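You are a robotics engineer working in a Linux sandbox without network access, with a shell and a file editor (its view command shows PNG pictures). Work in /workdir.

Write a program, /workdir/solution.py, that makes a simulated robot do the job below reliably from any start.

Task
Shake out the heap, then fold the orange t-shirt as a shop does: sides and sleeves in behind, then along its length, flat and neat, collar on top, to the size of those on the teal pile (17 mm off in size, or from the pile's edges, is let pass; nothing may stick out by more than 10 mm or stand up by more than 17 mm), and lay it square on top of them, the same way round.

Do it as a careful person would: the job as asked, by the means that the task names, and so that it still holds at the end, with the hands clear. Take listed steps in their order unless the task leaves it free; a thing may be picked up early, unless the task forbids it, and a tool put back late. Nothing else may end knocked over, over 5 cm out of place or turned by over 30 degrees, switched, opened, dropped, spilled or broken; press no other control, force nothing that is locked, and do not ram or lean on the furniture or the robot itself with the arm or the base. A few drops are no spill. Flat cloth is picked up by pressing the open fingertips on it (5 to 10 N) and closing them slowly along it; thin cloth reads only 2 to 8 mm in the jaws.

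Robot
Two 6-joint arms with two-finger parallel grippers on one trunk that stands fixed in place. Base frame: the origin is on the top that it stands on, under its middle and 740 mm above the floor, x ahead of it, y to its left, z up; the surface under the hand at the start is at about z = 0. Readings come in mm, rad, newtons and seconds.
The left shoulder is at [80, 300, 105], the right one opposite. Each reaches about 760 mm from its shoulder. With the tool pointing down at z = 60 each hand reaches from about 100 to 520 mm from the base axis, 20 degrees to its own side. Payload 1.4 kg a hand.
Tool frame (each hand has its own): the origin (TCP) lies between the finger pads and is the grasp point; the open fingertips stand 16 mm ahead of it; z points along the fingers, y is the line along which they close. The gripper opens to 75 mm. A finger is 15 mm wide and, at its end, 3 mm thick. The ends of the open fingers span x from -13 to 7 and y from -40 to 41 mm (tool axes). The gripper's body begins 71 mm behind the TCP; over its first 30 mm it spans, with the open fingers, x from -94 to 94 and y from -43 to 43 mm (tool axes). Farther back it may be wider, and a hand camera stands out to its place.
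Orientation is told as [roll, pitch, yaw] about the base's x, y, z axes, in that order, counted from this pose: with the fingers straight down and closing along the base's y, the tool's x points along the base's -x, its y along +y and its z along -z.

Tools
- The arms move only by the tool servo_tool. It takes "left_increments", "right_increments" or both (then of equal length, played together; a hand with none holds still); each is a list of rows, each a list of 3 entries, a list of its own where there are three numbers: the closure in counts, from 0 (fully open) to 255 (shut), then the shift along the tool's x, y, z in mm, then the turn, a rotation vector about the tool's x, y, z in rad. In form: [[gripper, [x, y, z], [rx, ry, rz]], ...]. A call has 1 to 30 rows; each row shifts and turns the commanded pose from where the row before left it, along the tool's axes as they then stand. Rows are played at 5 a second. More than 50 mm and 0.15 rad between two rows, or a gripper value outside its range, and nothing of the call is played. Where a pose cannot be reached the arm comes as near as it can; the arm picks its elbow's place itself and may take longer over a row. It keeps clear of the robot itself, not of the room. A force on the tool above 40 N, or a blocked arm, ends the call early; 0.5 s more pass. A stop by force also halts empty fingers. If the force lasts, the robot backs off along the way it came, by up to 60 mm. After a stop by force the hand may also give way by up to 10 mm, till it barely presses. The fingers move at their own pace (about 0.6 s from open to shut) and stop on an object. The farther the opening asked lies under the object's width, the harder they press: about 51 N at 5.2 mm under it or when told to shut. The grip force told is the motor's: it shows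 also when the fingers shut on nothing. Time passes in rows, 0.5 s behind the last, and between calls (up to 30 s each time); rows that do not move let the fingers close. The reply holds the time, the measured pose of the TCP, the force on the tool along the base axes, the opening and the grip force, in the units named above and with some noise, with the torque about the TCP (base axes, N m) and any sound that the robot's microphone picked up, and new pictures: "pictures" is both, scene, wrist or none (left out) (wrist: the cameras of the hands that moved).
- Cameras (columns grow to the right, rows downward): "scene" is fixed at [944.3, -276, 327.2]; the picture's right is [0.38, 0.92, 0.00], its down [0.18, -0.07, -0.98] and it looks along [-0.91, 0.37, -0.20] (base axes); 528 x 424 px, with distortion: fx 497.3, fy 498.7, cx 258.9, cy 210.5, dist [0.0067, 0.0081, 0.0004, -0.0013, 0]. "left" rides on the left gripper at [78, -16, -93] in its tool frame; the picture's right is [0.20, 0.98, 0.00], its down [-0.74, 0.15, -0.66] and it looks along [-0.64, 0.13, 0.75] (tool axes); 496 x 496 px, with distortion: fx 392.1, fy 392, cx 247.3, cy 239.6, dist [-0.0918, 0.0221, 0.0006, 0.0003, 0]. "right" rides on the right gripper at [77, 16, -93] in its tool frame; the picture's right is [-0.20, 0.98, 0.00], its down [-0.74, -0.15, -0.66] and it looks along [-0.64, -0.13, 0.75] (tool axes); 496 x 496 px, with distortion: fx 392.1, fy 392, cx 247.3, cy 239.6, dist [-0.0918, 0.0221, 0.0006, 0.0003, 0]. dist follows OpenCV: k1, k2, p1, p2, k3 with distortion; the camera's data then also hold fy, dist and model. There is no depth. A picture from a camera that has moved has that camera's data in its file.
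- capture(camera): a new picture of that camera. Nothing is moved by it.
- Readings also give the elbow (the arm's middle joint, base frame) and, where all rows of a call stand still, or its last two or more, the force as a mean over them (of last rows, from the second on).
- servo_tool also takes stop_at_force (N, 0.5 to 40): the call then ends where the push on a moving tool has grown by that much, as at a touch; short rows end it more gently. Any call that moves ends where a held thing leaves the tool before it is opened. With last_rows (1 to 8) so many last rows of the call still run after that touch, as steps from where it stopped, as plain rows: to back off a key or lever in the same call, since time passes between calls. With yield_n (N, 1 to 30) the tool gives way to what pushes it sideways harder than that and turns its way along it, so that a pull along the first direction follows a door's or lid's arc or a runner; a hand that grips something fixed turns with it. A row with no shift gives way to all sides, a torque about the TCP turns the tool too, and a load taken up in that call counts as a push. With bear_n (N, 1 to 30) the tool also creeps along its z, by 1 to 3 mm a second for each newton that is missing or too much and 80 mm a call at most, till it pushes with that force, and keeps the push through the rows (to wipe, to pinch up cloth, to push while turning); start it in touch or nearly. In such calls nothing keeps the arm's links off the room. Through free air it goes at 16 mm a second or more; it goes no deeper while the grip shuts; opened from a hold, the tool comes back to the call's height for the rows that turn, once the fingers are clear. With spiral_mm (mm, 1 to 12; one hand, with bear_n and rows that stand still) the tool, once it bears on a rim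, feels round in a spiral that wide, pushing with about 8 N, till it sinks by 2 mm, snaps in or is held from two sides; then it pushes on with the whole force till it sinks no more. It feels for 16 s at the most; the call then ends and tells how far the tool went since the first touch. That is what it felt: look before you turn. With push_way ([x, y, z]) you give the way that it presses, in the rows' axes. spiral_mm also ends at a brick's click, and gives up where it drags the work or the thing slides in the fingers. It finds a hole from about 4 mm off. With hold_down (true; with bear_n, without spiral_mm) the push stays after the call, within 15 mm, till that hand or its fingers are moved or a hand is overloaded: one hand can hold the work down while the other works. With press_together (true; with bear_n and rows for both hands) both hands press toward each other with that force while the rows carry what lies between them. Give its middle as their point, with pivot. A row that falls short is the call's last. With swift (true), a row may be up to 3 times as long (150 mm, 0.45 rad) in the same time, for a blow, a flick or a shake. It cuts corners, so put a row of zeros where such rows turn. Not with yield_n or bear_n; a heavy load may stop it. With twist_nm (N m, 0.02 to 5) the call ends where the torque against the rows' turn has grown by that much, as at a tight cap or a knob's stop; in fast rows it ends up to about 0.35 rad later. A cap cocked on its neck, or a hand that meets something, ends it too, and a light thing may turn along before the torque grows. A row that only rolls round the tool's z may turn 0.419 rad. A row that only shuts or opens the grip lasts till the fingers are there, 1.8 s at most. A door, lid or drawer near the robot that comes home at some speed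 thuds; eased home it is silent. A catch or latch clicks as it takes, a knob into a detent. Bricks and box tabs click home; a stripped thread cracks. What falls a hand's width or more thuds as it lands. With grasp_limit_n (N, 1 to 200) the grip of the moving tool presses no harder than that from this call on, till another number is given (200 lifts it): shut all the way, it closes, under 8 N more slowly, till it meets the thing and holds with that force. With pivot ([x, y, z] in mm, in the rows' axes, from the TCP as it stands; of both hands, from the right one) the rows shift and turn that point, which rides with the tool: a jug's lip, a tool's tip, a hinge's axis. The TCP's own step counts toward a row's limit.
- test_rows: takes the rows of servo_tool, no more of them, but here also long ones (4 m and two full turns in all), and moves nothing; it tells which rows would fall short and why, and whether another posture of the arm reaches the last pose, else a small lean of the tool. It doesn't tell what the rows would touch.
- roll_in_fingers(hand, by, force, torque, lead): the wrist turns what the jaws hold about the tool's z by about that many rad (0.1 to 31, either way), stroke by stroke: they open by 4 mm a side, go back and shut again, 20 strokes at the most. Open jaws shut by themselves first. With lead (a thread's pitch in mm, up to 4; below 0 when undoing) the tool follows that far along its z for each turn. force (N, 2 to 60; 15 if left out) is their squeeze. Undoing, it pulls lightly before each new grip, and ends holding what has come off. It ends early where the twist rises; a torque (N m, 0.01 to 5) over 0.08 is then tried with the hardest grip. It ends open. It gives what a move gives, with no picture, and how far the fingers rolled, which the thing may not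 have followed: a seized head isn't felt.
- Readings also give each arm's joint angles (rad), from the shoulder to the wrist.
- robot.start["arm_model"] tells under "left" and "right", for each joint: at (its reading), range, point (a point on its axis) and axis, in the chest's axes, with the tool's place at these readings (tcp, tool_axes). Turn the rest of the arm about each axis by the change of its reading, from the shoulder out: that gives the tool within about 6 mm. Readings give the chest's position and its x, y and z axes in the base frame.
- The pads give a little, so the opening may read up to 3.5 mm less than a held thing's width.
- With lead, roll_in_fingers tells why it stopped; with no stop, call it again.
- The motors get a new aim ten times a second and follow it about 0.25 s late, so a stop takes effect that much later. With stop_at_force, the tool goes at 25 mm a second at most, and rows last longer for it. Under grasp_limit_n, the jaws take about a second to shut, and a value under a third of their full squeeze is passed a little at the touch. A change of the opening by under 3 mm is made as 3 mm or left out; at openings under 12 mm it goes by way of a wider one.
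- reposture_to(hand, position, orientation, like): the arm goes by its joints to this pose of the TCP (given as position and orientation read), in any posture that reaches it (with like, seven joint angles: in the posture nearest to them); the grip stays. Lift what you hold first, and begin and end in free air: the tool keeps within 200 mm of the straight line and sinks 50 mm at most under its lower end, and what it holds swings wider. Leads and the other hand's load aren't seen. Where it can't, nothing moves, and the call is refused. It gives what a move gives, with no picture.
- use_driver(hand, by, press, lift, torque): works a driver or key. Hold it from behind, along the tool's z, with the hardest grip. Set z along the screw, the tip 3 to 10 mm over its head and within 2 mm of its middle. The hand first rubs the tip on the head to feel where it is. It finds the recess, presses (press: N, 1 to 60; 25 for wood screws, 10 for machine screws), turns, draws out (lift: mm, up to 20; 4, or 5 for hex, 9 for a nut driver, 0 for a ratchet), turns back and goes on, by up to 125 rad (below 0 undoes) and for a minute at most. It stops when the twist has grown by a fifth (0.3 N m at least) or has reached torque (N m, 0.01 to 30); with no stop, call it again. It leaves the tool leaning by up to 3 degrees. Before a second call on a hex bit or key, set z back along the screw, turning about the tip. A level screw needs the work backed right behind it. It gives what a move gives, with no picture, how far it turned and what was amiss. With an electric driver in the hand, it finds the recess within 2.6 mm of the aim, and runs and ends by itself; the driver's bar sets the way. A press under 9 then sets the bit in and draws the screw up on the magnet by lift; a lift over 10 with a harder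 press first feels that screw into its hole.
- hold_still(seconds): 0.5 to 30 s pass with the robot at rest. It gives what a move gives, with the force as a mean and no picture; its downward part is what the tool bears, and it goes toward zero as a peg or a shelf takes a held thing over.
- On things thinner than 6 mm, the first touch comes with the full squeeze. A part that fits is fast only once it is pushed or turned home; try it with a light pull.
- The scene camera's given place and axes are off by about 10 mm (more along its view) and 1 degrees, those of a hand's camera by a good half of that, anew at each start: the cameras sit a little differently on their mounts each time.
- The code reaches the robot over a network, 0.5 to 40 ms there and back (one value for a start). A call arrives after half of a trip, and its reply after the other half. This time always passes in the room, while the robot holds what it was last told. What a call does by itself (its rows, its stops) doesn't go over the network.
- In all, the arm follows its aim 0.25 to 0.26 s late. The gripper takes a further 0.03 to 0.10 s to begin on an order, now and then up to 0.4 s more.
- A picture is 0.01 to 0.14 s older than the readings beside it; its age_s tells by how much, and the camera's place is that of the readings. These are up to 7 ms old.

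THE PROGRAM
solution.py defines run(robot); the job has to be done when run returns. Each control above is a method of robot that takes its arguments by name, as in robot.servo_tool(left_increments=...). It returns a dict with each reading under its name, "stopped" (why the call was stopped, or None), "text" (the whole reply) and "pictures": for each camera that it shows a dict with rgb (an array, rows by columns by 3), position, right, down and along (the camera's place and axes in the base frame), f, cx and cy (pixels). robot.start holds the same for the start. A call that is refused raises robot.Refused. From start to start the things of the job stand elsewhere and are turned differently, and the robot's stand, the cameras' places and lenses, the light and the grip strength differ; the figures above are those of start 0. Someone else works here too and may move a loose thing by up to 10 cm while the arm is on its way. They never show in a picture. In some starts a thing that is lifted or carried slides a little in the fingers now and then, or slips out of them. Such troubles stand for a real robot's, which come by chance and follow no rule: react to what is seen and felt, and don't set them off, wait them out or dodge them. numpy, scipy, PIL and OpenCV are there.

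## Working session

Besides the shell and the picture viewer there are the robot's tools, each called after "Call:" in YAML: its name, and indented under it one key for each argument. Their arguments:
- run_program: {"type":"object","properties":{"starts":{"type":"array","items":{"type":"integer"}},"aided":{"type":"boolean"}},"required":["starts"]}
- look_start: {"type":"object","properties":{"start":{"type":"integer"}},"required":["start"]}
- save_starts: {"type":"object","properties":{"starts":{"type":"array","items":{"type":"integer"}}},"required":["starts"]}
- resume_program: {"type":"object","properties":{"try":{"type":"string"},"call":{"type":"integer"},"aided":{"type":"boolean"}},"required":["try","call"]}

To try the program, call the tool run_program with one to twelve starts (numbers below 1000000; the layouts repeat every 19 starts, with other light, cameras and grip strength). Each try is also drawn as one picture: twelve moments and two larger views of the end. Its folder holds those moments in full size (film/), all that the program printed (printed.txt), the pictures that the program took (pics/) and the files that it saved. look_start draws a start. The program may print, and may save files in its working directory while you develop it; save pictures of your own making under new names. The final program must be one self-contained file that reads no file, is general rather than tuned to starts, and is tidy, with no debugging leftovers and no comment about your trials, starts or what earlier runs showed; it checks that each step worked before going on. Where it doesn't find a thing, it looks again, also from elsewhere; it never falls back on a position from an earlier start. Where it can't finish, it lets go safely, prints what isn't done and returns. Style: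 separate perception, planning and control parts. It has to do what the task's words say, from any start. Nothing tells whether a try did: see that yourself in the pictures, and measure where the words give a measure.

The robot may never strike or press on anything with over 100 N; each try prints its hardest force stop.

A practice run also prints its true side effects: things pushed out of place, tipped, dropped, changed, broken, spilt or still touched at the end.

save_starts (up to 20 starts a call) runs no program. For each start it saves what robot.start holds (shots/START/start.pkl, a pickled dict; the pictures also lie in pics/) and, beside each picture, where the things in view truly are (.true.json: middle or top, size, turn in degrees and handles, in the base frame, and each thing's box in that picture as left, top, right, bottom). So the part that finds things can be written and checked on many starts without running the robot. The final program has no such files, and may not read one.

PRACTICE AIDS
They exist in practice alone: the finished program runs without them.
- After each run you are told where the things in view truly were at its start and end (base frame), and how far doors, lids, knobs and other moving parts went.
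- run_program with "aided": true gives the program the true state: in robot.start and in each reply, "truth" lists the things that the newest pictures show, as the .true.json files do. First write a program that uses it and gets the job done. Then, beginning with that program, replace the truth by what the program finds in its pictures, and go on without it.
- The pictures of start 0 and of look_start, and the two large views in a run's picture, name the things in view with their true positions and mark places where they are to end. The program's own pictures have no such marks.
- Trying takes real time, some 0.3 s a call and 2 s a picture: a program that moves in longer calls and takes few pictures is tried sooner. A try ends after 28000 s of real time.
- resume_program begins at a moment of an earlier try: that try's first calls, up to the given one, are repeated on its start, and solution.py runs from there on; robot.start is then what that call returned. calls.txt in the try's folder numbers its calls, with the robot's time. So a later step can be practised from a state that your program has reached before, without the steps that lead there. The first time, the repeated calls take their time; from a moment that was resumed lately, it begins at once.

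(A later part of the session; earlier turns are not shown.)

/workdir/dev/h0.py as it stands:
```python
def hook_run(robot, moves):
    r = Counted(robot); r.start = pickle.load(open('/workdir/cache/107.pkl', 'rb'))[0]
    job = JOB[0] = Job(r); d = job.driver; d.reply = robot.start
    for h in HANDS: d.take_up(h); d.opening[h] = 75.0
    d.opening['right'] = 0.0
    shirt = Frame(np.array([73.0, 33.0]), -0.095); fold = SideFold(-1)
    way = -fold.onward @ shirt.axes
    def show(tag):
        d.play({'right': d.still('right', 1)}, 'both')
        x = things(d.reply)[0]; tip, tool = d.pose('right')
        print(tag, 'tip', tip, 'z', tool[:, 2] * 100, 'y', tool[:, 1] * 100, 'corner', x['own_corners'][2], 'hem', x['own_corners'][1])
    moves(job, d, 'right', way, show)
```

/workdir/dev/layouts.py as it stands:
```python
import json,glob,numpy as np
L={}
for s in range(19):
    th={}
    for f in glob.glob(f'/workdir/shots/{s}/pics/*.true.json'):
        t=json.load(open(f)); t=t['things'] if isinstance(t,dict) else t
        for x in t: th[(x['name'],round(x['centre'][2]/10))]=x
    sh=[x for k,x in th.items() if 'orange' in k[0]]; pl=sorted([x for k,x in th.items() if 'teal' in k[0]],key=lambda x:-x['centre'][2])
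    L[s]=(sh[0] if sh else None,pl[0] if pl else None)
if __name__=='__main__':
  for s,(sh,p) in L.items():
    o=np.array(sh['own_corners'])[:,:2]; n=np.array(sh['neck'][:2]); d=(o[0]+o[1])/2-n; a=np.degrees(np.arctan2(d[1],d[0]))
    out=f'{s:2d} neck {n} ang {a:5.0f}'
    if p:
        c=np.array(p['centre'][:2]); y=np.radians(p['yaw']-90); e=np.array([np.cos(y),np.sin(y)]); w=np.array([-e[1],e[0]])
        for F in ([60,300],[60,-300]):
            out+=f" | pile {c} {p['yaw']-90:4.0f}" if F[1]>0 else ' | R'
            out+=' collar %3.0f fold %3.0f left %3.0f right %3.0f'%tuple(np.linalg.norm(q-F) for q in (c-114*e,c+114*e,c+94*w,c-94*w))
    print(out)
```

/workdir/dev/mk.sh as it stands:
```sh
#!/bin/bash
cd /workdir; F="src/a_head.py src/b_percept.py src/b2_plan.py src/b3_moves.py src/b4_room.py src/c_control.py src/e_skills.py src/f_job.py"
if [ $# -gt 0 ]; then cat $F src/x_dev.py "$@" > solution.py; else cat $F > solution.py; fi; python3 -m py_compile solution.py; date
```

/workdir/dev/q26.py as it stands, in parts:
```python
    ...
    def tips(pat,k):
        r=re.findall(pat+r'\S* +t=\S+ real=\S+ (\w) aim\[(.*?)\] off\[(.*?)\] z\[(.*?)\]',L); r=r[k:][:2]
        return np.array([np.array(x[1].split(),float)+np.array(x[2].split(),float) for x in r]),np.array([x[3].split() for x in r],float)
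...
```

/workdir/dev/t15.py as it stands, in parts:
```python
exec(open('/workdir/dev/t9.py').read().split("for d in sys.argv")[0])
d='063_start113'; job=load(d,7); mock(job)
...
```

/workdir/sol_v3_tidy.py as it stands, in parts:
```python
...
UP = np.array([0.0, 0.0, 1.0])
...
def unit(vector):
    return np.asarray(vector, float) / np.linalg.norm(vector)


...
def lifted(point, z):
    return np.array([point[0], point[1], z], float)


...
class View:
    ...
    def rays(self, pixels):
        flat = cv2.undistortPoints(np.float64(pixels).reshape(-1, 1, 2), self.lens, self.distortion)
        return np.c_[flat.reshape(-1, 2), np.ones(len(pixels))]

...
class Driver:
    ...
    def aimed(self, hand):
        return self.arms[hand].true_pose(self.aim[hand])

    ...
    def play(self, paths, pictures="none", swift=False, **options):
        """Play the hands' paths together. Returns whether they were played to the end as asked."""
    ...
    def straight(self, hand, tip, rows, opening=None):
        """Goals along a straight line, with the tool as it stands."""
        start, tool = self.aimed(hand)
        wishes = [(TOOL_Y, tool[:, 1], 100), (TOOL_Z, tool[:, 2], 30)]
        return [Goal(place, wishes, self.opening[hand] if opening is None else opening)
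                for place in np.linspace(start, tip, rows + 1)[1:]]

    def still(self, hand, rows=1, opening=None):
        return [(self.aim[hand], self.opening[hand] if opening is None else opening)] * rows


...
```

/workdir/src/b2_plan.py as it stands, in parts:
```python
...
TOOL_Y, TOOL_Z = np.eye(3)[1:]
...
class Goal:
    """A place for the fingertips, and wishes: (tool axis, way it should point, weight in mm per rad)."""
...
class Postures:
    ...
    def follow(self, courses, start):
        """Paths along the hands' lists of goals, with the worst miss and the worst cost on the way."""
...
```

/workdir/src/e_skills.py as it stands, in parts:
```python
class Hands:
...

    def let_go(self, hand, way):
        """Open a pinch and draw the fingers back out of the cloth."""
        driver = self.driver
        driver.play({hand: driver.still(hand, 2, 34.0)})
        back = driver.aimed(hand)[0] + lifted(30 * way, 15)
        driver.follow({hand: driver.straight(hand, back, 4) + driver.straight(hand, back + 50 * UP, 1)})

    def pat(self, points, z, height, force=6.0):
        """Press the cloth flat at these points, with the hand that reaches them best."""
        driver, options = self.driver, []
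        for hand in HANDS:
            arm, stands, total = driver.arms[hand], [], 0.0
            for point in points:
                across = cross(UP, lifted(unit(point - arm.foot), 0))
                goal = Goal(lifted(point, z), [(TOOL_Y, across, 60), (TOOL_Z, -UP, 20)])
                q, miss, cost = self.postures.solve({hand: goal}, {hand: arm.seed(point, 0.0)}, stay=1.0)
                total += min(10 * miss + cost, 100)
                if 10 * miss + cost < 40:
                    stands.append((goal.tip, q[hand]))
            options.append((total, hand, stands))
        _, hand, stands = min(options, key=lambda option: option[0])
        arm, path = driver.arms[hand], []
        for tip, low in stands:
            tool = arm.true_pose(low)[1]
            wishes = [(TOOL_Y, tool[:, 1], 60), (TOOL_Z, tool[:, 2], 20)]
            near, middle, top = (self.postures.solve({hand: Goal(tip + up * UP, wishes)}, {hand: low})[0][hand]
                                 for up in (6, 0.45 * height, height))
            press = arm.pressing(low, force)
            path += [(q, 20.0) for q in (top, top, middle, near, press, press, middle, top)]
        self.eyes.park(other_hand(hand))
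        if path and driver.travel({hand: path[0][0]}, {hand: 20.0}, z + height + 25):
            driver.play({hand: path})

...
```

```bash
cd /workdir; cat dev/ed.py; python3 - <<'E'
import sys; sys.path.insert(0,'/workdir/dev')
s=open('/workdir/src/e_skills.py').read()
old=s[s.index('    def let_go('):s.index('    def pat(')]
new='''    def let_go(self, hand, way):
        """Open a pinch, draw the fingers back, and set them upright so that nothing stays hooked on their tips."""
        driver = self.driver
        driver.play({hand: driver.still(hand, 2, 34.0)})
        tip, tool = driver.aimed(hand)
        back = tip + lifted(30 * way, 15)
        rising = [Goal(back + up * UP, [(TOOL_Y, unit(tool[:, 1] * [1, 1, 1 - share]), 40),
                                        (TOOL_Z, unit((1 - share) * tool[:, 2] - share * UP), 100)], 34.0)
                  for up, share in zip((3, 6, 10, 15, 20, 30, 50), (0.25, 0.5, 0.75, 1, 1, 1, 1))]
        driver.follow({hand: driver.straight(hand, back, 4) + rising})

'''
open('/workdir/src/e_skills.py','w').write(s.replace(old,new))
E
cat > dev/h2.py <<'E'
def moves(job, d, hand, way, show):
    job.hands.let_go(hand, way); show('let go')
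def run(robot): hook_run(robot, moves)
E
dev/mk.sh dev/h0.py dev/h2.py; cat src/b2_plan.py; for s in 123 124; do tail -90 runs/064_start$s/calls.txt | awk '{printf "%s:%s ", $1, $2}'; echo; ls runs/064_start$s/pics/*.png | tail -40 | xargs -n1 basename | tr '\n' ' '; echo; done
```

```text
def sub(f,a,b,n=1):
    f='/workdir/src/'+f; s=open(f).read(); assert s.count(a)>=1,(f,a); open(f,'w').write(s.replace(a,b) if n==0 else s.replace(a,b,n))
def between(f,a,b,new):
    f='/workdir/src/'+f; s=open(f).read(); i=s.index(a); j=s.index(b,i) if b else len(s); open(f,'w').write(s[:i]+new+s[j:])
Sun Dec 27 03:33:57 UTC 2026


# ---------------------------------------------------------------- planning: postures

TOOL_Y, TOOL_Z = np.eye(3)[1:]


def bounded_step(normal, gradient, low, high):
    """The step toward a quadratic cost's minimum; one by one, parts that would pass a bound are held at it."""
    step, free = np.zeros(len(gradient)), np.ones(len(gradient), bool)
    while free.any():
        step[free] = -np.linalg.solve(normal[free][:, free], gradient[free] + normal[free][:, ~free] @ step[~free])
        over = np.maximum(low - step, step - high)
        if over.max() <= 0:
            break
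        worst = over.argmax()
        step[worst], free[worst] = np.clip(step[worst], low[worst], high[worst]), False
    return step


@dataclass
class Goal:
    """A place for the fingertips, and wishes: (tool axis, way it should point, weight in mm per rad)."""
    tip: np.ndarray
    wishes: list
    opening: float = 0.0
    firm: tuple = (5.0, 5.0, 5.0)

    def shifted(self, offset):
        return replace(self, tip=self.tip + offset)

    def flipped(self):
        """The same goal with the two fingers changed over."""
        return replace(self, wishes=[(axis * [-1, -1, 1], way, weight) for axis, way, weight in self.wishes])


class Body:
    """An arm at given readings as a set of balls, with how the joints move them."""
    HAND = np.array([[-44, 0, -140], [-44, 0, -90], [-60, 22, -85], [-60, -22, -85], [-20, 0, -35],
                     [30, 0, -110], [78, 0, -93], [0, 0, 5]], float)
    RADII = np.array([45, 45, 65, 62, 36, 36, 44, 62, 40, 40, 40, 45, 45, 45, 45, 35, 35, 22, 15, 30, 12.0])
    MOVED = np.arange(6) < np.array([0, 0, 0, 1, 2, 2, 2, 2, 3, 3, 3, 3, 4] + [6] * 8)[:, None]
    BASE, WRIST = slice(0, 7), slice(12, None)
    WIDE = RADII + 40 * np.isin(np.arange(len(RADII)), (7, 8, 9))      # the other arm gives the elbow more room

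    def __init__(self, arm, q):
        tcp, tool, points, axes = chain = arm.chain(q)
        rotation, shift = arm.correction(arm.posture(q, chain))
        self.tip, self.tool = rotation @ (tcp + tool @ TIP) + shift, rotation @ tool
        foot, forearm = lifted(arm.foot, 0), points[3] - points[2]
        share = np.array([[0.25], [0.5], [0.75], [1.0]])
        self.balls = np.vstack([foot + [[0, -70, 0], [0, 70, 0], [0, 0, 35]], points[1],
                                points[1] + share * (points[2] - points[1]),
                                points[2] + share * forearm + (1 - share) * 55 * unit(cross(forearm, axes[2])),
                                points[4], tcp + self.HAND @ tool.T])
        self.heights = self.balls @ rotation[2] + shift[2]
        self.motion = cross(axes, self.balls[:, None] - points) * self.MOVED[..., None]
        self.tip_motion, self.axes = cross(axes, self.tip - points), axes


class Postures:
    """Finds joint readings that meet goals and keep clear of the robot, the table and the pile."""
    POLE = np.array([[14 - 0.084 * z, 0, z, 30] for z in range(0, 560, 40)])
    ARM_GAP, TABLE_GAP, JOINT_GAP, FINGER = 38.0, 6.0, 0.1, 20.0

    def __init__(self, arms, body_gap=18.0):
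        self.arms, self.body_gap, self.obstacles = arms, body_gap, np.zeros((0, 4))
        self.reach = 102.0 + body_gap, 800.0

    def terms(self, bodies, goals):
        """Weighted misfits and their slopes by both arms' joints; the hard ones and the soft ones."""
        hard, soft = [], []

        def add(kind, misfit, weight, **slopes_by_hand):
            slope = np.zeros((len(misfit), 12))
            for name, block in slopes_by_hand.items():
                slope[:, 6 * HANDS.index(name):][:, :6] = block
            kind.append(weight * np.c_[misfit, slope])

        def too_near(first, radii, second, gap):
            offset = first[:, None] - second[:, :3]
            distance = np.linalg.norm(offset, axis=2)
            short = distance - radii[:, None] - second[:, 3] - gap
            i, j = np.nonzero(short < 0)
            return i, j, short[i, j], (offset[i, j] / distance[i, j, None])[:, None]

        for hand, goal in goals.items():
            body = bodies[hand]
            add(hard, body.tip - goal.tip, np.c_[list(goal.firm)], **{hand: body.tip_motion.T})
            for axis, way, weight in goal.wishes:
                now = body.tool @ axis
                add(soft, now - way, weight, **{hand: cross(body.axes, now).T})
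            balls, radii, motion = (part[Body.WRIST] for part in (body.balls, Body.RADII, body.motion))
            i, j, short, way = too_near(balls, radii, np.c_[body.balls, Body.RADII][Body.BASE], self.body_gap)
            add(hard, short, 3, **{hand: ((motion[i] - body.motion[j]) * way).sum(2)})
            i, _, short, way = too_near(body.balls[4:], Body.RADII[4:], self.POLE, self.body_gap)
            add(hard, short, 3, **{hand: (body.motion[4:][i] * way).sum(2)})
            i, _, short, way = too_near(balls[:-1], radii[:-1], self.obstacles, self.TABLE_GAP)
            add(hard, short, 3, **{hand: (motion[i] * way).sum(2)})
            if goal.tip[2] < PILE_TOP:
                fingers = body.tip + np.outer([1, -1], body.tool[:, 1]) * goal.opening / 2
                _, _, short, way = too_near(fingers, np.full(2, self.FINGER), self.obstacles, self.TABLE_GAP)
                add(hard, short, 3, **{hand: (body.tip_motion * way).sum(2)})
            short = (body.heights - Body.RADII)[Body.WRIST][:-1] - self.TABLE_GAP
            add(hard, short[short < 0], 3, **{hand: motion[:-1][short < 0, :, 2]})
        if len(bodies) == 2:
            left, right = bodies["left"], bodies["right"]
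            i, j, short, way = too_near(left.balls, Body.WIDE, np.c_[right.balls, Body.WIDE], self.ARM_GAP)
            add(hard, short, 3, left=(left.motion[i] * way).sum(2), right=-(right.motion[j] * way).sum(2))
        return np.vstack(hard), np.vstack([np.zeros((0, 13))] + soft)

    def solve(self, goals, start, rounds=25, stay=6.0):
        """Readings near the start that meet the goals, how far they miss (about mm), and the wishes' cost.

        Hands that have a start but no goal stand still and are kept clear of.
        """
        moving = [hand for hand in HANDS if hand in goals]
        columns = 1 + np.flatnonzero(np.repeat([hand in goals for hand in HANDS], 6))
        low, high = (np.vstack([self.arms[hand].limits for hand in moving]) + [self.JOINT_GAP, -self.JOINT_GAP]).T
        first = np.concatenate([start[hand] for hand in moving])
        bodies = {hand: Body(self.arms[hand], q) for hand, q in start.items() if hand not in goals}
        q, best, damping = np.clip(first, low, high), None, 400.0
        for _ in range(rounds):
            bodies.update({hand: Body(self.arms[hand], part) for hand, part in zip(moving, q.reshape(-1, 6))})
            hard, soft = self.terms(bodies, goals)
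            cost = hard[:, 0] @ hard[:, 0] + soft[:, 0] @ soft[:, 0] + stay ** 2 * (q - first) @ (q - first)
            if best is None or cost < best[0]:
                settled = best is not None and damping < 1000 and best[0] - cost < 0.01 * cost + 0.02
                best, damping = (cost, q, hard, soft), damping / 3
                if settled:
                    break
            else:
                damping = damping * 6 + 300
            _, q, hard, soft = best
            terms = np.vstack([hard, soft])
            slope = terms[:, columns]
            change = bounded_step(slope.T @ slope + (damping + stay ** 2) * np.eye(len(q)),
                                  slope.T @ terms[:, 0] + stay ** 2 * (q - first), low - q, high - q)
            q = q + change * min(1.0, 0.35 / max(np.abs(change).max(), 1e-9))
        _, q, hard, soft = best
        return {**start, **dict(zip(moving, q.reshape(-1, 6)))}, np.linalg.norm(hard[:, 0]) / 3, np.linalg.norm(soft[:, 0])

    def cleared(self, hand, q):
        """These readings, changed only as far as it takes to keep the arm clear."""
        goal = Goal(self.arms[hand].true_pose(q)[0], [], firm=(0.1, 0.1, 0.1))
        return self.solve({hand: goal}, {hand: q}, stay=40.0)[0][hand]

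    def follow(self, courses, start):
        """Paths along the hands' lists of goals, with the worst miss and the worst cost on the way."""
        paths, q, miss, cost = {hand: [] for hand in courses}, start, 0.0, 0.0
        for goals in zip(*courses.values()):
            q, this_miss, this_cost = self.solve(dict(zip(courses, goals)), q)
            miss, cost = max(miss, this_miss), max(cost, this_cost)
            for hand, goal in zip(courses, goals):
                paths[hand].append((q[hand], goal.opening))
        return paths, miss, cost

    def search(self, courses, limit=300.0):
        """The best way to begin these courses: its cost, its readings, and the hands that do it flipped.

        A hand that has no course is taken to be parked.
        """
        options, best = {}, (np.inf, None, ())
        for hand, course in courses.items():
            options[hand] = self.beginnings(hand, course, limit)
            if not options[hand]:
                return best
        for choice in sorted(itertools.product(*options.values()), key=lambda parts: max(p[0] for p in parts)):
            if max(part[0] for part in choice) < best[0]:
                start = {**dict.fromkeys(HANDS, Arm.PARK), **{hand: part[1] for hand, part in zip(courses, choice)}}
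                flipped = [hand for hand, part in zip(courses, choice) if part[2]]
                paths, miss, cost = self.follow({hand: [goal.flipped() if hand in flipped else goal for goal in course]
                                                 for hand, course in courses.items()}, start)
                if 10 * miss + cost < best[0]:
                    best = 10 * miss + cost, {hand: path[0][0] for hand, path in paths.items()}, flipped
        return best

    def beginnings(self, hand, course, limit=300.0):
        """Ways for one hand alone to begin a course: (cost, readings, flipped)."""
        arm, first, found = self.arms[hand], course[0], []
        if not all(self.reach[0] < np.linalg.norm(goal.tip[:2] - arm.foot) < self.reach[1] for goal in course):
            return found
        rough = replace(first, wishes=[wish for wish in first.wishes if not wish[0][:2].any()])
        q = self.solve({hand: rough}, {hand: arm.seed(first.tip, 0.0)}, stay=1.0)[0][hand]
        _, tool, _, axes = arm.chain(q)
        for flipped in (False, True):
            goals = [goal.flipped() if flipped else goal for goal in course]
            axis, way, _ = next(wish for wish in goals[0].wishes if not wish[0][2])
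            roll = wrap(q[5] + np.arctan2(cross(tool @ axis, way) @ axes[5], (tool @ axis) @ way))
            if abs(roll) < 2.7:
                start, miss, cost = self.solve({hand: goals[0]}, {hand: np.r_[q[:5], roll]}, 40, stay=1.0)
                if 10 * miss + cost < limit:
                    _, miss, cost = self.follow({hand: goals}, start)
                    found.append((10 * miss + cost, start[hand], flipped))
        return [option for option in found if option[0] < limit]

    def transit(self, ends, start, lowest):
        """Paths through free air to the end readings: evenly by the joints, bent round what is in the way."""
        paths, miss, q = {hand: [] for hand in ends}, 0.0, dict(start)
        count = int(max(np.abs(ends[hand] - start[hand]).max() for hand in ends) / 0.25) + 1
        for left in range(count, 1, -1):
            q.update({hand: q[hand] + (ends[hand] - q[hand]) / left for hand in ends})
            tips = {hand: self.arms[hand].true_pose(q[hand])[0] for hand in ends}
            goals = {hand: Goal(lifted(tip, max(tip[2], lowest)), [], firm=(0.1, 0.1, 5.0 * (tip[2] < lowest) + 0.1))
                     for hand, tip in tips.items()}
            q, this_miss, _ = self.solve(goals, q, stay=40.0)
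            miss = max(miss, this_miss)
            for hand in ends:
                paths[hand].append(q[hand])
        return {hand: paths[hand] + [ends[hand]] for hand in ends}, miss
197:365.9 198:366.6 199:367.4 200:369.8 201:372.2 202:372.9 203:373.7 204:376.3 205:377.1 206:377.8 207:379.2 208:379.9 209:380.6 210:381.8 211:382.5 212:383.2 213:384.4 214:385.1 215:385.8 216:388.3 217:390.7 218:391.4 219:392.1 220:394.6 221:397.1 222:397.8 223:398.5 224:401.2 225:405.4 226:406.8 227:410.4 228:412.5 229:414.1 230:416.0 231:418.0 232:422.8 233:424.6 234:426.5 235:428.8 236:429.9 237:433.0 238:437.2 239:438.7 240:445.2 241:451.8 242:458.3 243:460.6 244:464.7 245:465.4 246:466.2 247:467.6 248:468.3 249:469.0 250:470.2 251:470.9 252:471.6 253:472.8 254:473.5 255:474.3 256:477.4 257:483.9 258:485.6 259:489.7 260:490.4 261:491.1 262:492.5 263:493.2 264:494.0 265:495.1 266:495.9 267:496.6 268:497.8 269:498.5 270:499.2 271:502.3 272:508.8 273:514.0 274:518.0 275:518.7 276:519.5 277:520.8 278:521.6 279:522.3 280:523.5 281:524.2 282:524.9 283:526.1 284:526.8 285:527.6 286:530.7 
237_right.png 238_right.png 241_left.png 242_left.png 244_left.png 245_left.png 247_left.png 248_left.png 250_left.png 251_left.png 253_left.png 254_left.png 258_right.png 259_right.png 262_left.png 263_left.png 288_left.png 289_left.png 291_left.png 292_left.png 294_left.png 295_left.png 297_left.png 298_left.png 304_left.png 305_left.png 307_left.png 308_left.png 310_left.png 311_left.png 313_left.png 314_left.png 320_left.png 321_left.png 323_left.png 324_left.png 326_left.png 327_left.png 329_left.png 330_left.png 
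257:463.7 258:464.4 259:467.1 260:471.1 261:471.8 262:472.6 263:476.7 264:477.4 265:478.2 266:480.8 267:483.5 268:484.8 269:488.4 270:490.6 271:492.2 272:495.0 273:497.2 274:500.8 275:501.5 276:502.3 277:503.7 278:504.4 279:505.1 280:506.3 281:507.0 282:507.8 283:508.9 284:509.7 285:510.4 286:512.9 287:515.4 288:516.1 289:516.8 290:519.3 291:523.3 292:524.0 293:524.8 294:529.0 295:529.7 296:530.4 297:533.1 298:535.6 299:536.9 300:540.6 301:542.8 302:544.3 303:546.3 304:548.2 305:553.5 306:555.3 307:557.7 308:559.9 309:561.0 310:563.9 311:567.8 312:569.6 313:576.1 314:582.6 315:589.2 316:591.1 317:595.1 318:595.8 319:596.6 320:598.0 321:598.7 322:599.4 323:600.6 324:601.3 325:602.0 326:603.2 327:603.9 328:604.7 329:607.4 330:609.1 331:611.1 332:612.2 333:613.5 334:616.8 335:617.5 336:618.3 337:619.7 338:620.4 339:621.2 340:622.3 341:623.0 342:623.8 343:625.0 344:625.7 345:626.4 346:629.5 
288_left.png 289_left.png 291_left.png 292_left.png 296_right.png 297_right.png 300_left.png 301_left.png 303_left.png 304_left.png 315_left.png 316_left.png 318_left.png 319_left.png 321_left.png 322_left.png 324_left.png 325_left.png 329_right.png 330_right.png 333_left.png 334_left.png 336_left.png 337_left.png 361_left.png 362_left.png 364_left.png 365_left.png 367_left.png 368_left.png 370_left.png 371_left.png 379_left.png 380_left.png 382_left.png 383_left.png 385_left.png 386_left.png 388_left.png 389_left.png 
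```

Call:
resume_program:
  try: "064_start121"
  call: 107
  aided: true

```text
start 121: the program ran to its end; ended at 147 s after 3 calls; force stops 0; side effects: none; picture: runs/068_start121/film.png
truly, at the start (base frame, mm): orange t-shirt middle [275.0, 18.0, 2.0], its own corners (two of the hem, then the upper outer ends) [[521.0, 161.0, 2.0], [489.0, -170.0, 2.0], [136.0, -223.0, 3.0], [185.0, 280.0, 3.0]], the middle of its top edge [73.0, 37.0, 2.0], 100% lying open; folded teal t-shirt middle [357.0, 452.0, 31.0], turned 79.0 degrees; folded teal t-shirt middle [347.0, 454.0, 10.0], turned 76.0 degrees
truly, at the end (base frame, mm): orange t-shirt middle [275.0, 49.0, 5.0], its own corners (two of the hem, then the upper outer ends) [[518.0, 158.0, 2.0], [481.0, -75.0, 9.0], [157.0, 85.0, 18.0], [182.0, 275.0, 2.0]], the middle of its top edge [73.0, 31.0, 2.0], 77% lying open; folded teal t-shirt middle [357.0, 452.0, 31.0], turned 79.0 degrees; folded teal t-shirt middle [347.0, 454.0, 10.0], turned 76.0 degrees
let go tip [183.6  80.9  73.2] z [  -2.3   -2.  -100. ] y [59.3 80.5 -2.9] corner [157.0, 85.0, 18.0] hem [481.0, -75.0, 9.0]
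```

View /workdir/runs/064_start123/film.png

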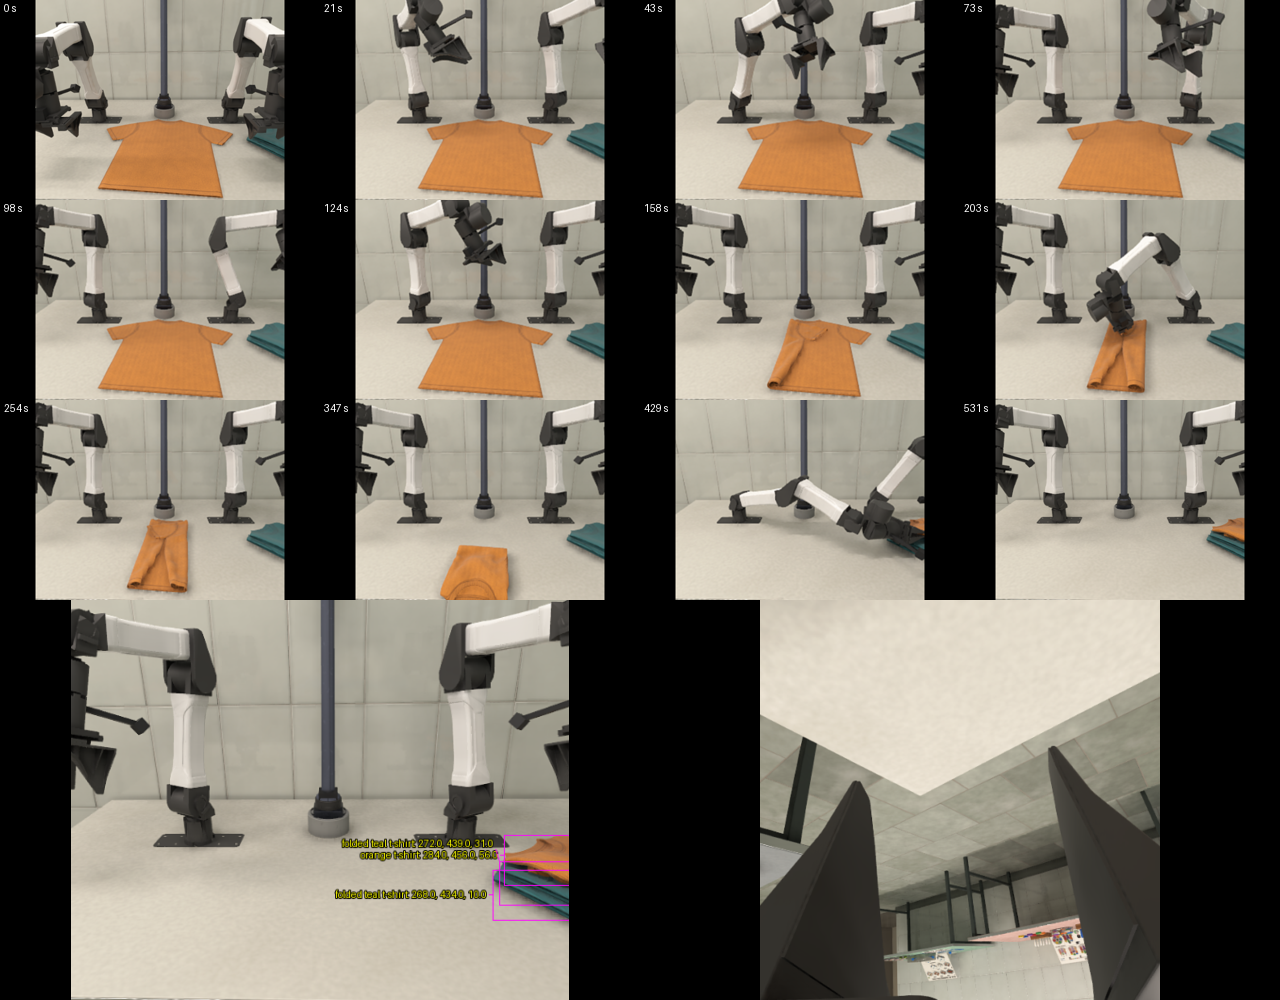

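```bash
cd /workdir; cp sol_v3_tidy.py solution.py; for f in $(grep -l 'R   nudge' runs/0[4-6]*/log.txt); do echo $f; grep -E 'R (FINAL|  nudge|  TEAL|pile)' $f | tail -7 | sed -E 's/np.float64//g' | cut -c1-215; done 2>/dev/null | head -150
```

```text
runs/050_start22/log.txt
R FINAL box u -113.0 110.5 v -102.0 82.5 rect [ -1. -11.] [184. 222.] -0.9 sides [(-99, 82), (-100, 79), (-102, 81), (-100, 81), (-94, 78), (-88, 72)] ends [(-108, 104), (-99, 107), (-98, 109)]
R   nudge 20 [-31. -90.] 12 [1, 0]
R FINAL box u -114.5 110.5 v -100.5 84.0 rect [-2. -8.] [185. 224.] -0.8 sides [(-96, 84), (-97, 81), (-100, 82), (-97, 82), (-94, 78), (-90, 72)] ends [(-110, 104), (-101, 109), (-98, 109)]
R   nudge 39 [-31. -90.] 10 [1, 0]
R FINAL box u -114.5 110.5 v -99.0 85.5 rect [-2. -7.] [185. 224.] -0.8 sides [(-94, 84), (-96, 81), (-97, 82), (-94, 84), (-93, 78), (-88, 70)] ends [(-108, 104), (-101, 107), (-98, 109)]
R FINAL box u -113.0 110.5 v -99.0 85.5 rect [-3. -9.] [183. 224.] -1.7 sides [(-96, 85), (-97, 82), (-99, 82), (-99, 82), (-94, 78), (-90, 72)] ends [(-108, 104), (-101, 109), (-98, 110)]
runs/051_start22/log.txt
R FINAL box u -113.0 110.5 v -102.0 82.5 rect [ -1. -10.] [185. 222.] -0.8 sides [(-99, 82), (-100, 81), (-102, 81), (-102, 82), (-94, 78), (-90, 72)] ends [(-108, 104), (-99, 109), (-96, 110)]
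R   nudge 20 [-28. -91.] 11 [1, 0]
R FINAL box u -114.5 110.5 v -97.5 84.0 rect [-2. -7.] [182. 224.] -0.8 sides [(-93, 84), (-96, 81), (-97, 82), (-93, 82), (-91, 79), (-88, 72)] ends [(-107, 104), (-101, 109), (-98, 109)]
R FINAL box u -114.5 110.5 v -99.0 87.0 rect [-2. -6.] [186. 224.] -0.8 sides [(-93, 85), (-96, 82), (-99, 84), (-97, 85), (-91, 78), (-88, 72)] ends [(-105, 104), (-99, 109), (-98, 109)]
R FINAL box u -114.5 110.5 v -99.0 87.0 rect [-2. -6.] [187. 223.] -1.6 sides [(-93, 87), (-96, 84), (-99, 84), (-97, 87), (-93, 79), (-88, 72)] ends [(-107, 104), (-101, 109), (-98, 110)]
runs/052_start63/log.txt
R pile 61 (400,426,0.01) 226x190 [([-4.0, -2.0], -1.4), ([-14.0, -4.0], -3.4)]
R pile 185 (398,425,0.00) 227x188 [([-2.0, -1.0], -1.0), ([-12.0, -3.0], -3.0)]
R FINAL box u -108.5 110.5 v -96.0 97.5 rect [-4.  0.] [191. 217.] -4.2 sides [(-85, 97), (-90, 96), (-93, 97), (-93, 91), (-93, 88), (-96, 81)] ends [(-99, 94), (-96, 103), (-96, 110)]
R FINAL box u -113.0 109.0 v -96.0 100.5 rect [-5.  1.] [190. 220.] -3.9 sides [(-85, 100), (-90, 99), (-91, 97), (-93, 94), (-93, 90), (-96, 81)] ends [(-104, 94), (-102, 103), (-101, 109)]
R   nudge 243 [-59.  94.] 7 [0, None]
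R FINAL box u -113.0 109.0 v -96.0 99.0 rect [-6. -0.] [188. 220.] -4.4 sides [(-85, 99), (-90, 97), (-91, 93), (-93, 91), (-93, 87), (-96, 81)] ends [(-102, 94), (-102, 103), (-101, 109)]
R FINAL box u -114.5 109.0 v -97.5 102.0 rect [-4.  1.] [191. 217.] -4.5 sides [(-85, 100), (-90, 100), (-91, 97), (-93, 96), (-93, 87), (-97, 81)] ends [(-102, 94), (-101, 103), (-99, 109)]
runs/052_start67/log.txt
R FINAL box u -117.5 112.0 v -105.0 97.5 rect [-2. -1.] [194. 219.] 8.0 sides [(-103, 85), (-105, 88), (-103, 91), (-97, 94), (-88, 96), (-79, 96)] ends [(-102, 109), (-102, 107), (-110, 97)]
R   nudge 236 [-54. -95.] 10 [1, 166]
R FINAL box u -117.5 112.0 v -102.0 97.5 rect [-2. -0.] [192. 220.] 7.4 sides [(-100, 85), (-102, 88), (-96, 93), (-96, 96), (-87, 96), (-79, 97)] ends [(-101, 109), (-102, 107), (-113, 97)]
R   nudge 249 [-61. -94.] 8 [0, 228]
R FINAL box u -117.5 110.5 v -100.5 97.5 rect [-3.  2.] [188. 219.] 7.3 sides [(-99, 85), (-99, 88), (-93, 93), (-90, 96), (-85, 96), (-79, 96)] ends [(-99, 109), (-102, 107), (-110, 95)]
R   nudge 262 [-62. -93.] 8 [0, 221]
R FINAL box u -117.5 110.5 v -97.5 97.5 rect [-2.  5.] [191. 219.] 8.1 sides [(-96, 88), (-97, 88), (-93, 93), (-88, 96), (-85, 96), (-78, 97)] ends [(-99, 109), (-102, 107), (-113, 97)]
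runs/052_start68/log.txt
R pile 61 (376,357,0.36) 229x190 [([-2.0, -2.0], -0.9), ([-12.0, -8.0], -3.9)]
R pile 189 (376,356,0.36) 228x190 [([-2.0, -2.0], -0.6), ([-13.0, -7.0], -3.6)]
R FINAL box u -114.5 115.0 v -91.5 103.5 rect [1. 4.] [195. 228.] -1.6 sides [(-85, 94), (-91, 103), (-91, 102), (-91, 97), (-88, 93), (-88, 84)] ends [(-104, 103), (-101, 113), (-105, 113)]
R   nudge 235 [-44.  93.] 10 [0, None]
R FINAL box u -114.5 115.0 v -93.0 99.0 rect [1. 1.] [191. 227.] -2.4 sides [(-85, 91), (-91, 97), (-93, 97), (-91, 96), (-88, 91), (-88, 84)] ends [(-104, 103), (-101, 113), (-107, 113)]
runs/052_start73/log.txt
R pile 220 (220,79,1.05) 230x193 [([-3.0, -0.0], -0.1), ([-16.0, -10.0], -3.1)]
R FINAL box u -113.0 112.0 v -93.0 109.5 rect [-0.  8.] [202. 225.] 0.0 sides [(-81, 102), (-88, 109), (-91, 109), (-93, 106), (-90, 100), (-79, 93)] ends [(-90, 106), (-96, 112), (-98, 112)]
R   nudge 267 [-26.  97.] 12 [0, 0]
R FINAL box u -116.0 112.0 v -96.0 105.0 rect [-3.  4.] [201. 227.] -1.1 sides [(-88, 88), (-94, 102), (-96, 105), (-96, 97), (-91, 97), (-81, 93)] ends [(-95, 107), (-101, 110), (-101, 110)]
R   nudge 286 [-34.  96.] 9 [0, 0]
R FINAL box u -114.5 110.5 v -96.0 100.5 rect [-2.  2.] [196. 225.] 0.0 sides [(-88, 81), (-93, 99), (-96, 100), (-96, 93), (-93, 99), (-81, 91)] ends [(-95, 107), (-101, 110), (-104, 109)]
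R FINAL box u -116.0 110.5 v -96.0 102.0 rect [-3.  3.] [198. 226.] 0.0 sides [(-88, 82), (-93, 100), (-96, 102), (-96, 94), (-91, 96), (-81, 93)] ends [(-95, 107), (-101, 110), (-104, 109)]
runs/052_start75/log.txt
R pile 52 (216,94,0.73) 225x187 [([1.0, 2.0], -0.7), ([-9.0, 2.0], -3.7)]
R pile 169 (216,94,0.73) 225x185 [([1.0, 3.0], -0.6), ([-9.0, 2.0], -3.6)]
R FINAL box u -111.5 115.0 v -103.5 93.0 rect [ 2. -4.] [192. 217.] 6.1 sides [(-96, 76), (-102, 85), (-103, 87), (-100, 91), (-91, 91), (-81, 87)] ends [(-98, 115), (-95, 109), (-95, 101)]
R   nudge 216 [-37. -94.] 10 [1, 0]
R FINAL box u -111.5 115.0 v -99.0 93.0 rect [ 1. -2.] [189. 217.] 5.4 sides [(-91, 78), (-97, 85), (-99, 88), (-96, 91), (-91, 91), (-82, 87)] ends [(-98, 115), (-93, 109), (-96, 101)]
R   nudge 230 [-30. -92.] 7 [1, 0]
R FINAL box u -111.5 115.0 v -97.5 91.5 rect [ 1. -2.] [186. 217.] 5.9 sides [(-90, 76), (-93, 85), (-96, 87), (-94, 91), (-90, 91), (-81, 87)] ends [(-99, 115), (-92, 109), (-95, 101)]
runs/054_start84/log.txt
R pile 117 (392,450,-0.40) 229x188 [([-3.0, -2.0], -1.0), ([-9.0, -10.0], -3.0)]
R FINAL box u -99.5 124.0 v -106.5 91.5 rect [  6. -12.] [194. 224.] -6.3 sides [(-91, 72), (-102, 91), (-100, 88), (-102, 84), (-103, 78), (-106, 69)] ends [(-96, 107), (-93, 119), (-84, 92)]
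R   TEAL MOVED 162 move<nudge<finish [1. 5.]
R   nudge 164 [ 30. -92.] 15 [0, 137]
R   nudge 169 [115.  33.] 9 [15, None]
R FINAL box u -102.5 119.5 v -97.5 97.5 rect [ 5. -3.] [189. 224.] -4.9 sides [(-87, 81), (-91, 97), (-93, 94), (-93, 90), (-93, 84), (-97, 78)] ends [(-96, 106), (-93, 116), (-90, 116)]
R FINAL box u -102.5 121.0 v -97.5 97.5 rect [ 6. -1.] [190. 224.] -3.6 sides [(-87, 81), (-91, 97), (-93, 94), (-93, 91), (-93, 84), (-97, 78)] ends [(-96, 106), (-93, 116), (-90, 116)]
runs/054_start94/log.txt
R pile 9 (218,95,0.72) 228x187 [([-1.0, 3.0], -0.4), ([-11.0, 3.0], -3.4)]
R pile 121 (218,95,0.72) 228x188 [([-2.0, 3.0], -0.5), ([-12.0, 2.0], -3.5)]
R FINAL box u -110.0 113.5 v -103.5 91.5 rect [ 1. -4.] [197. 219.] 2.2 sides [(-88, 85), (-97, 90), (-102, 90), (-102, 91), (-97, 87), (-91, 81)] ends [(-96, 112), (-93, 110), (-96, 104)]
R   nudge 168 [-10. -94.] 10 [3, 0]
R FINAL box u -110.0 113.5 v -100.5 91.5 rect [ 1. -3.] [196. 218.] 2.8 sides [(-88, 87), (-97, 90), (-99, 90), (-100, 91), (-96, 87), (-90, 81)] ends [(-96, 112), (-93, 109), (-96, 103)]
runs/055_start91/log.txt
R pile 9 (343,422,0.57) 228x191 [([-5.0, -1.0], -0.5), ([-12.0, -2.0], -3.5)]
R pile 133 (343,422,0.56) 229x191 [([-5.0, -1.0], 0.1), ([-12.0, -2.0], -2.9)]
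R FINAL box u -117.5 106.0 v -105.0 102.0 rect [-3.  2.] [204. 222.] 4.8 sides [(-103, 94), (-105, 94), (-102, 99), (-96, 100), (-91, 100), (-85, 94)] ends [(-98, 104), (-101, 106), (-102, 101)]
R   nudge 180 [-59. -98.] 7 [0, 74]
R FINAL box u -117.5 106.0 v -103.5 102.0 rect [-2.  2.] [202. 222.] 4.9 sides [(-100, 94), (-103, 94), (-100, 100), (-97, 100), (-91, 99), (-85, 94)] ends [(-99, 103), (-101, 106), (-104, 101)]
runs/060_start79/log.txt
R pile 9 (251,55,0.75) 226x187 [([0.0, 2.0], -0.9), ([-9.0, 2.0], -2.9)]
R pile 143 (251,55,0.75) 226x187 [([0.0, 2.0], -1.2), ([-10.0, 2.0], -3.2)]
R FINAL box u -107.0 115.0 v -90.0 109.5 rect [3. 6.] [198. 215.] -4.0 sides [(-72, 105), (-85, 109), (-90, 105), (-88, 100), (-85, 94), (-82, 85)] ends [(-90, 101), (-101, 109), (-99, 115)]
R   nudge 195 [-47.  93.] 17 [5, 11]
R FINAL box u -107.0 116.5 v -90.0 109.5 rect [4. 5.] [197. 216.] -4.2 sides [(-72, 100), (-85, 106), (-90, 102), (-90, 99), (-85, 94), (-84, 85)] ends [(-89, 103), (-99, 110), (-99, 116)]
R   nudge 214 [-52.  92.] 18 [3, 11]
R FINAL box u -107.0 115.0 v -91.5 106.5 rect [4. 3.] [195. 216.] -5.0 sides [(-72, 85), (-85, 105), (-91, 96), (-90, 93), (-85, 91), (-84, 84)] ends [(-89, 103), (-99, 112), (-98, 115)]
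runs/060_start91/log.txt
R pile 9 (343,422,0.57) 229x191 [([-5.0, -1.0], -0.6), ([-12.0, -2.0], -3.6)]
R pile 115 (343,422,0.56) 230x190 [([-5.0, -1.0], -0.4), ([-12.0, -2.0], -3.4)]
R FINAL box u -117.5 95.5 v -102.0 102.0 rect [-10.   2.] [203. 212.] 2.5 sides [(-100, 96), (-102, 96), (-99, 102), (-96, 100), (-90, 99), (-85, 94)] ends [(-101, 91), (-102, 95), (-104, 92)]
R FINAL box u -117.5 95.5 v -100.5 103.5 rect [-10.   3.] [203. 211.] 2.4 sides [(-99, 100), (-100, 100), (-97, 103), (-94, 102), (-90, 99), (-85, 94)] ends [(-101, 89), (-101, 95), (-104, 92)]
R   nudge 179 [-19.  98.] 5 [0, None]
R FINAL box u -116.0 95.5 v -99.0 105.0 rect [-9.  4.] [204. 210.] 1.6 sides [(-99, 102), (-99, 100), (-97, 105), (-94, 103), (-90, 99), (-87, 94)] ends [(-99, 89), (-101, 95), (-104, 91)]
R FINAL box u -116.0 95.5 v -99.0 106.5 rect [-9.  5.] [206. 210.] 1.6 sides [(-97, 102), (-99, 106), (-97, 106), (-94, 103), (-88, 100), (-85, 96)] ends [(-101, 89), (-101, 95), (-104, 91)]
runs/061_start88/log.txt
R pile 9 (401,513,-0.27) 227x188 [([-1.0, -3.0], -1.4), ([-10.0, -6.0], -3.4)]
R pile 145 (401,513,-0.28) 227x188 [([-0.0, -3.0], -1.2), ([-10.0, -6.0], -3.2)]
R FINAL box u -117.5 116.5 v -90.0 106.5 rect [-0.  1.] [194. 226.] -6.4 sides [(-76, 106), (-90, 105), (-88, 97), (-85, 96), (-84, 93), (-88, 82)] ends [(-105, 103), (-101, 112), (-105, 116)]
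R   nudge 196 [-56.  91.] 15 [10, None]
R FINAL box u -117.5 116.5 v -90.0 105.0 rect [-0.  1.] [193. 226.] -6.3 sides [(-76, 103), (-90, 103), (-88, 96), (-85, 96), (-84, 91), (-88, 82)] ends [(-105, 103), (-101, 112), (-102, 116)]
R   nudge 204 [-55.  91.] 14 [80, None]
R FINAL box u -117.5 116.5 v -91.5 105.0 rect [ 0. -0.] [195. 226.] -6.4 sides [(-78, 103), (-91, 103), (-88, 96), (-85, 96), (-84, 91), (-88, 81)] ends [(-105, 103), (-101, 112), (-102, 116)]
```

```bash
cd /workdir; cat dev/fin.py; for d in runs/063_*; do echo -n "$d "; grep -E 'R (LAID|FINAL)' $d/log.txt | tail -1 | cut -c1-120; grep -E 'R   scoop' $d/log.txt | cut -c1-140; done; sed -n 1,30p dev/layouts.py; python3 dev/layouts.py | head -30
```

```text
import sys,glob,re,numpy as np
# edges relative to the true top box (229 x 189): + = beyond the pile's edge
for d in [d for a in sys.argv[1:] for d in sorted(glob.glob(f'/workdir/runs/{a}*'))]:
    L=open(d+'/log.txt').read().replace('np.float64','')
    pl=re.findall(r'R pile \d+ \S+ \S+ \[\(\[(\S+), (\S+)\], (\S+)\)',L); pc=[float(x) for x in pl[-1]] if pl else [0,0,0]
    sc=re.findall(r'R   scoop \d+ \w+ (\[.*?\]) (.*)',L); toes=[round(float(x),1) for x in re.findall(r'\((\S+?)\)',sc[-1][1])] if sc else None
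    pk=re.findall(r'R packet \d+ \S+ (\S+)',L)
    out=[]
    for tag in('LAID','FINAL'):
        for m in re.findall(r'R '+tag+r' box u (\S+) (\S+) v (\S+) (\S+) rect \[.*?\] \[.*?\] (\S+) ',L):
            u0,u1,v0,v1,a=map(float,m); e=np.array([-(u0-pc[0])-114.5,u1-pc[0]-114.5,-(v0-pc[1])-94.5,v1-pc[1]-94.5])
            out.append('%s [%3.0f %3.0f %3.0f %3.0f] c(%3.0f %3.0f) a%4.1f'%(tag[0],*e,(e[1]-e[0])/2,(e[3]-e[2])/2,-a))
    tops=re.findall(r'(?:laid|final) own .* top (\S+)',L); h=re.findall(r'R   height \d+ \d+ \[.*?(\S+)\s*\]',L)
    print(d.split('/')[-1][4:].replace('start',''),pk[-1:] ,toes,' '.join(s[0] for s in sc),'|',' | '.join(out),'top',tops,h, re.findall('TROUBLE (.*)',L))
runs/063_start107 R FINAL box u -116.0 112.0 v -97.5 88.5 rect [-3. -4.] [186. 228.] 0.8 sides [(-81, 87), (-97, 88), (-94, 87), (-94, 88)
R   scoop 239 True [6.8, 8.6] {'left': np.float64(0.8000000000000002), 'right': np.float64(1.1102230246251565e-16)}
runs/063_start108 R FINAL box u -119.0 115.0 v -96.0 88.5 rect [-0. -6.] [181. 231.] -3.7 sides [(-90, 88), (-91, 85), (-94, 87), (-96, 82
R   scoop 268 True [8.1, 8.6] {'left': np.float64(0.8000000000000002), 'right': np.float64(1.1102230246251565e-16)}
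runs/063_start109 R FINAL box u -116.0 110.5 v -87.0 97.5 rect [-3.  5.] [184. 226.] 0.0 sides [(-84, 94), (-85, 96), (-85, 94), (-84, 93)
R   scoop 292 True [7.1, 8.2] {'left': np.float64(0.4), 'right': np.float64(1.1102230246251565e-16)}
runs/063_start110 R FINAL box u -116.0 116.5 v -99.0 102.0 rect [1. 2.] [201. 232.] 0.8 sides [(-91, 100), (-99, 99), (-93, 100), (-93, 94
R   scoop 234 True [6.5, 6.1] {'left': np.float64(0.20000000000000007), 'right': np.float64(0.8000000000000002)}
runs/063_start111 R FINAL box u -113.0 118.0 v -96.0 102.0 rect [2. 3.] [198. 231.] 0.0 sides [(-85, 102), (-91, 102), (-96, 102), (-91, 1
R   scoop 275 True [7.0, 8.3] {'left': np.float64(1.1102230246251565e-16), 'right': np.float64(0.20000000000000007)}
runs/063_start112 R FINAL box u -113.0 115.0 v -91.5 96.0 rect [1. 3.] [185. 229.] -0.8 sides [(-82, 94), (-85, 96), (-88, 93), (-90, 91),
R   scoop 233 True [7.8, 8.0] {'left': np.float64(0.8000000000000002), 'right': np.float64(1.1102230246251565e-16)}
runs/063_start113 R FINAL box u -122.0 113.5 v -96.0 85.5 rect [-3. -5.] [181. 236.] 2.0 sides [(-96, 82), (-96, 82), (-96, 84), (-93, 84)
R   scoop 258 True [8.8, 8.0] {'left': np.float64(0.4), 'right': np.float64(1.1102230246251565e-16)}
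runs/063_start114 R FINAL box u -113.0 118.0 v -91.5 90.0 rect [ 3. -3.] [182. 229.] -1.6 sides [(-91, 90), (-90, 90), (-91, 87), (-90, 87
R   scoop 256 True [7.3, 8.2] {'left': np.float64(0.8000000000000002), 'right': np.float64(1.1102230246251565e-16)}
runs/063_start115 R FINAL box u -113.0 118.0 v -96.0 91.5 rect [ 4. -5.] [187. 229.] -3.2 sides [(-91, 91), (-94, 91), (-96, 90), (-94, 88
R   scoop 259 True [7.6, 8.0] {'left': np.float64(0.8000000000000002), 'right': np.float64(1.1102230246251565e-16)}
runs/063_start116 R FINAL box u -114.5 115.0 v -99.0 96.0 rect [ 0. -2.] [195. 230.] 0.0 sides [(-99, 94), (-97, 94), (-99, 96), (-99, 94)
R   scoop 242 True [7.2, 7.6] {'left': np.float64(0.8000000000000002), 'right': np.float64(1.1102230246251565e-16)}
runs/063_start117 R FINAL box u -117.5 113.5 v -97.5 93.0 rect [-2. -2.] [190. 231.] 0.0 sides [(-81, 91), (-90, 90), (-96, 90), (-96, 91)
R   scoop 297 True [7.9, 8.2] {'left': np.float64(0.4), 'right': np.float64(0.20000000000000007)}
runs/063_start118 R FINAL box u -114.5 115.0 v -96.0 97.5 rect [1. 1.] [193. 230.] 0.8 sides [(-96, 93), (-96, 94), (-93, 94), (-91, 96), 
R   scoop 241 True [7.0, 5.6] {'left': np.float64(0.8000000000000002), 'right': np.float64(-0.19999999999999996)}
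import json,glob,numpy as np
L={}
for s in range(19):
    th={}
    for f in glob.glob(f'/workdir/shots/{s}/pics/*.true.json'):
        t=json.load(open(f)); t=t['things'] if isinstance(t,dict) else t
        for x in t: th[(x['name'],round(x['centre'][2]/10))]=x
    sh=[x for k,x in th.items() if 'orange' in k[0]]; pl=sorted([x for k,x in th.items() if 'teal' in k[0]],key=lambda x:-x['centre'][2])
    L[s]=(sh[0] if sh else None,pl[0] if pl else None)
if __name__=='__main__':
  for s,(sh,p) in L.items():
    o=np.array(sh['own_corners'])[:,:2]; n=np.array(sh['neck'][:2]); d=(o[0]+o[1])/2-n; a=np.degrees(np.arctan2(d[1],d[0]))
    out=f'{s:2d} neck {n} ang {a:5.0f}'
    if p:
        c=np.array(p['centre'][:2]); y=np.radians(p['yaw']-90); e=np.array([np.cos(y),np.sin(y)]); w=np.array([-e[1],e[0]])
        for F in ([60,300],[60,-300]):
            out+=f" | pile {c} {p['yaw']-90:4.0f}" if F[1]>0 else ' | R'
            out+=' collar %3.0f fold %3.0f left %3.0f right %3.0f'%tuple(np.linalg.norm(q-F) for q in (c-114*e,c+114*e,c+94*w,c-94*w))
    print(out)
 0 neck [88. 53.] ang   -12 | pile [335. 462.]  -14 collar 251 fold 408 left 391 right 262 | R collar 807 fold 830 left 904 right 717
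 1 neck [ 99. -95.] ang     3 | pile [360. 358.]  -18 collar 213 fold 409 left 361 right 273 | R collar 719 fold 745 left 817 right 630
 2 neck [ 85. -32.] ang     2 | pile [337. 416.]  -14 collar 220 fold 398 left 364 right 255 | R collar 762 fold 790 left 861 right 675
 3 neck [ 256. -502.] ang    45 | pile [250.  57.]   42 collar 336 fold 321 left 215 right 402 | R collar 300 fold 513 left 445 right 383
 4 neck [ 88. -35.] ang     1 | pile [257. 483.]  -19 collar 238 fold 338 left 355 right 191 | R collar 825 fold 806 left 901 right 714
 5 neck [74.  0.] ang     2 | pile [352. 366.]    2 collar 189 fold 412 left 330 right 297 | R collar 686 fold 783 left 813 right 644
 6 neck [ 94. -74.] ang     0 | pile [396. 424.]   -1 collar 255 fold 466 left 402 right 336 | R collar 759 fold 851 left 885 right 713
 7 neck [73. 37.] ang    -5 | pile [357. 452.]  -11 collar 254 fold 429 left 399 right 285 | R collar 796 fold 837 left 901 right 716
 8 neck [98. 29.] ang    -9 | pile [388. 449.]  -24 collar 297 fold 444 left 435 right 297 | R collar 826 fold 825 left 912 right 724
 9 neck [75. 24.] ang    -4 | pile [272. 439.]   35 collar 140 fold 367 left 268 right 273 | R collar 684 fold 860 left 831 right 713
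10 neck [  95. -104.] ang     9 | pile [302. 387.]  -27 collar 197 fold 345 left 332 right 199 | R collar 752 fold 722 left 822 right 635
11 neck [ 98. -86.] ang    -0 | pile [375. 354.]   20 collar 208 fold 432 left 317 right 349 | R collar 649 fold 811 left 794 right 664
12 neck [92. 14.] ang    -6 | pile [400. 511.]  -17 collar 336 fold 483 left 475 right 335 | R collar 875 fold 898 left 973 right 786
13 neck [102. -46.] ang    -5 | pile [292. 377.]  -12 collar 157 fold 348 left 303 right 213 | R collar 711 fold 738 left 809 right 622
14 neck [ 131. -165.] ang     3 | pile [386. 287.]    8 collar 215 fold 439 left 323 right 355 | R collar 610 fold 746 left 749 right 599
15 neck [ 83. -57.] ang     4 | pile [339. 419.]   32 collar 192 fold 416 left 303 right 331 | R collar 683 fold 865 left 831 right 719
16 neck [ 354. -511.] ang    58 | pile [219.  76.]   60 collar 338 fold 250 left 193 right 362 | R collar 295 fold 522 left 430 right 407
17 neck [79. -3.] ang     1 | pile [344. 417.]  -18 collar 232 fold 401 left 375 right 256 | R collar 772 fold 787 left 865 right 677
18 neck [ 343. -491.] ang    55 | pile [215.  96.]   41 collar 287 fold 273 left 163 right 350 | R collar 329 fold 529 left 476 right 391
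```

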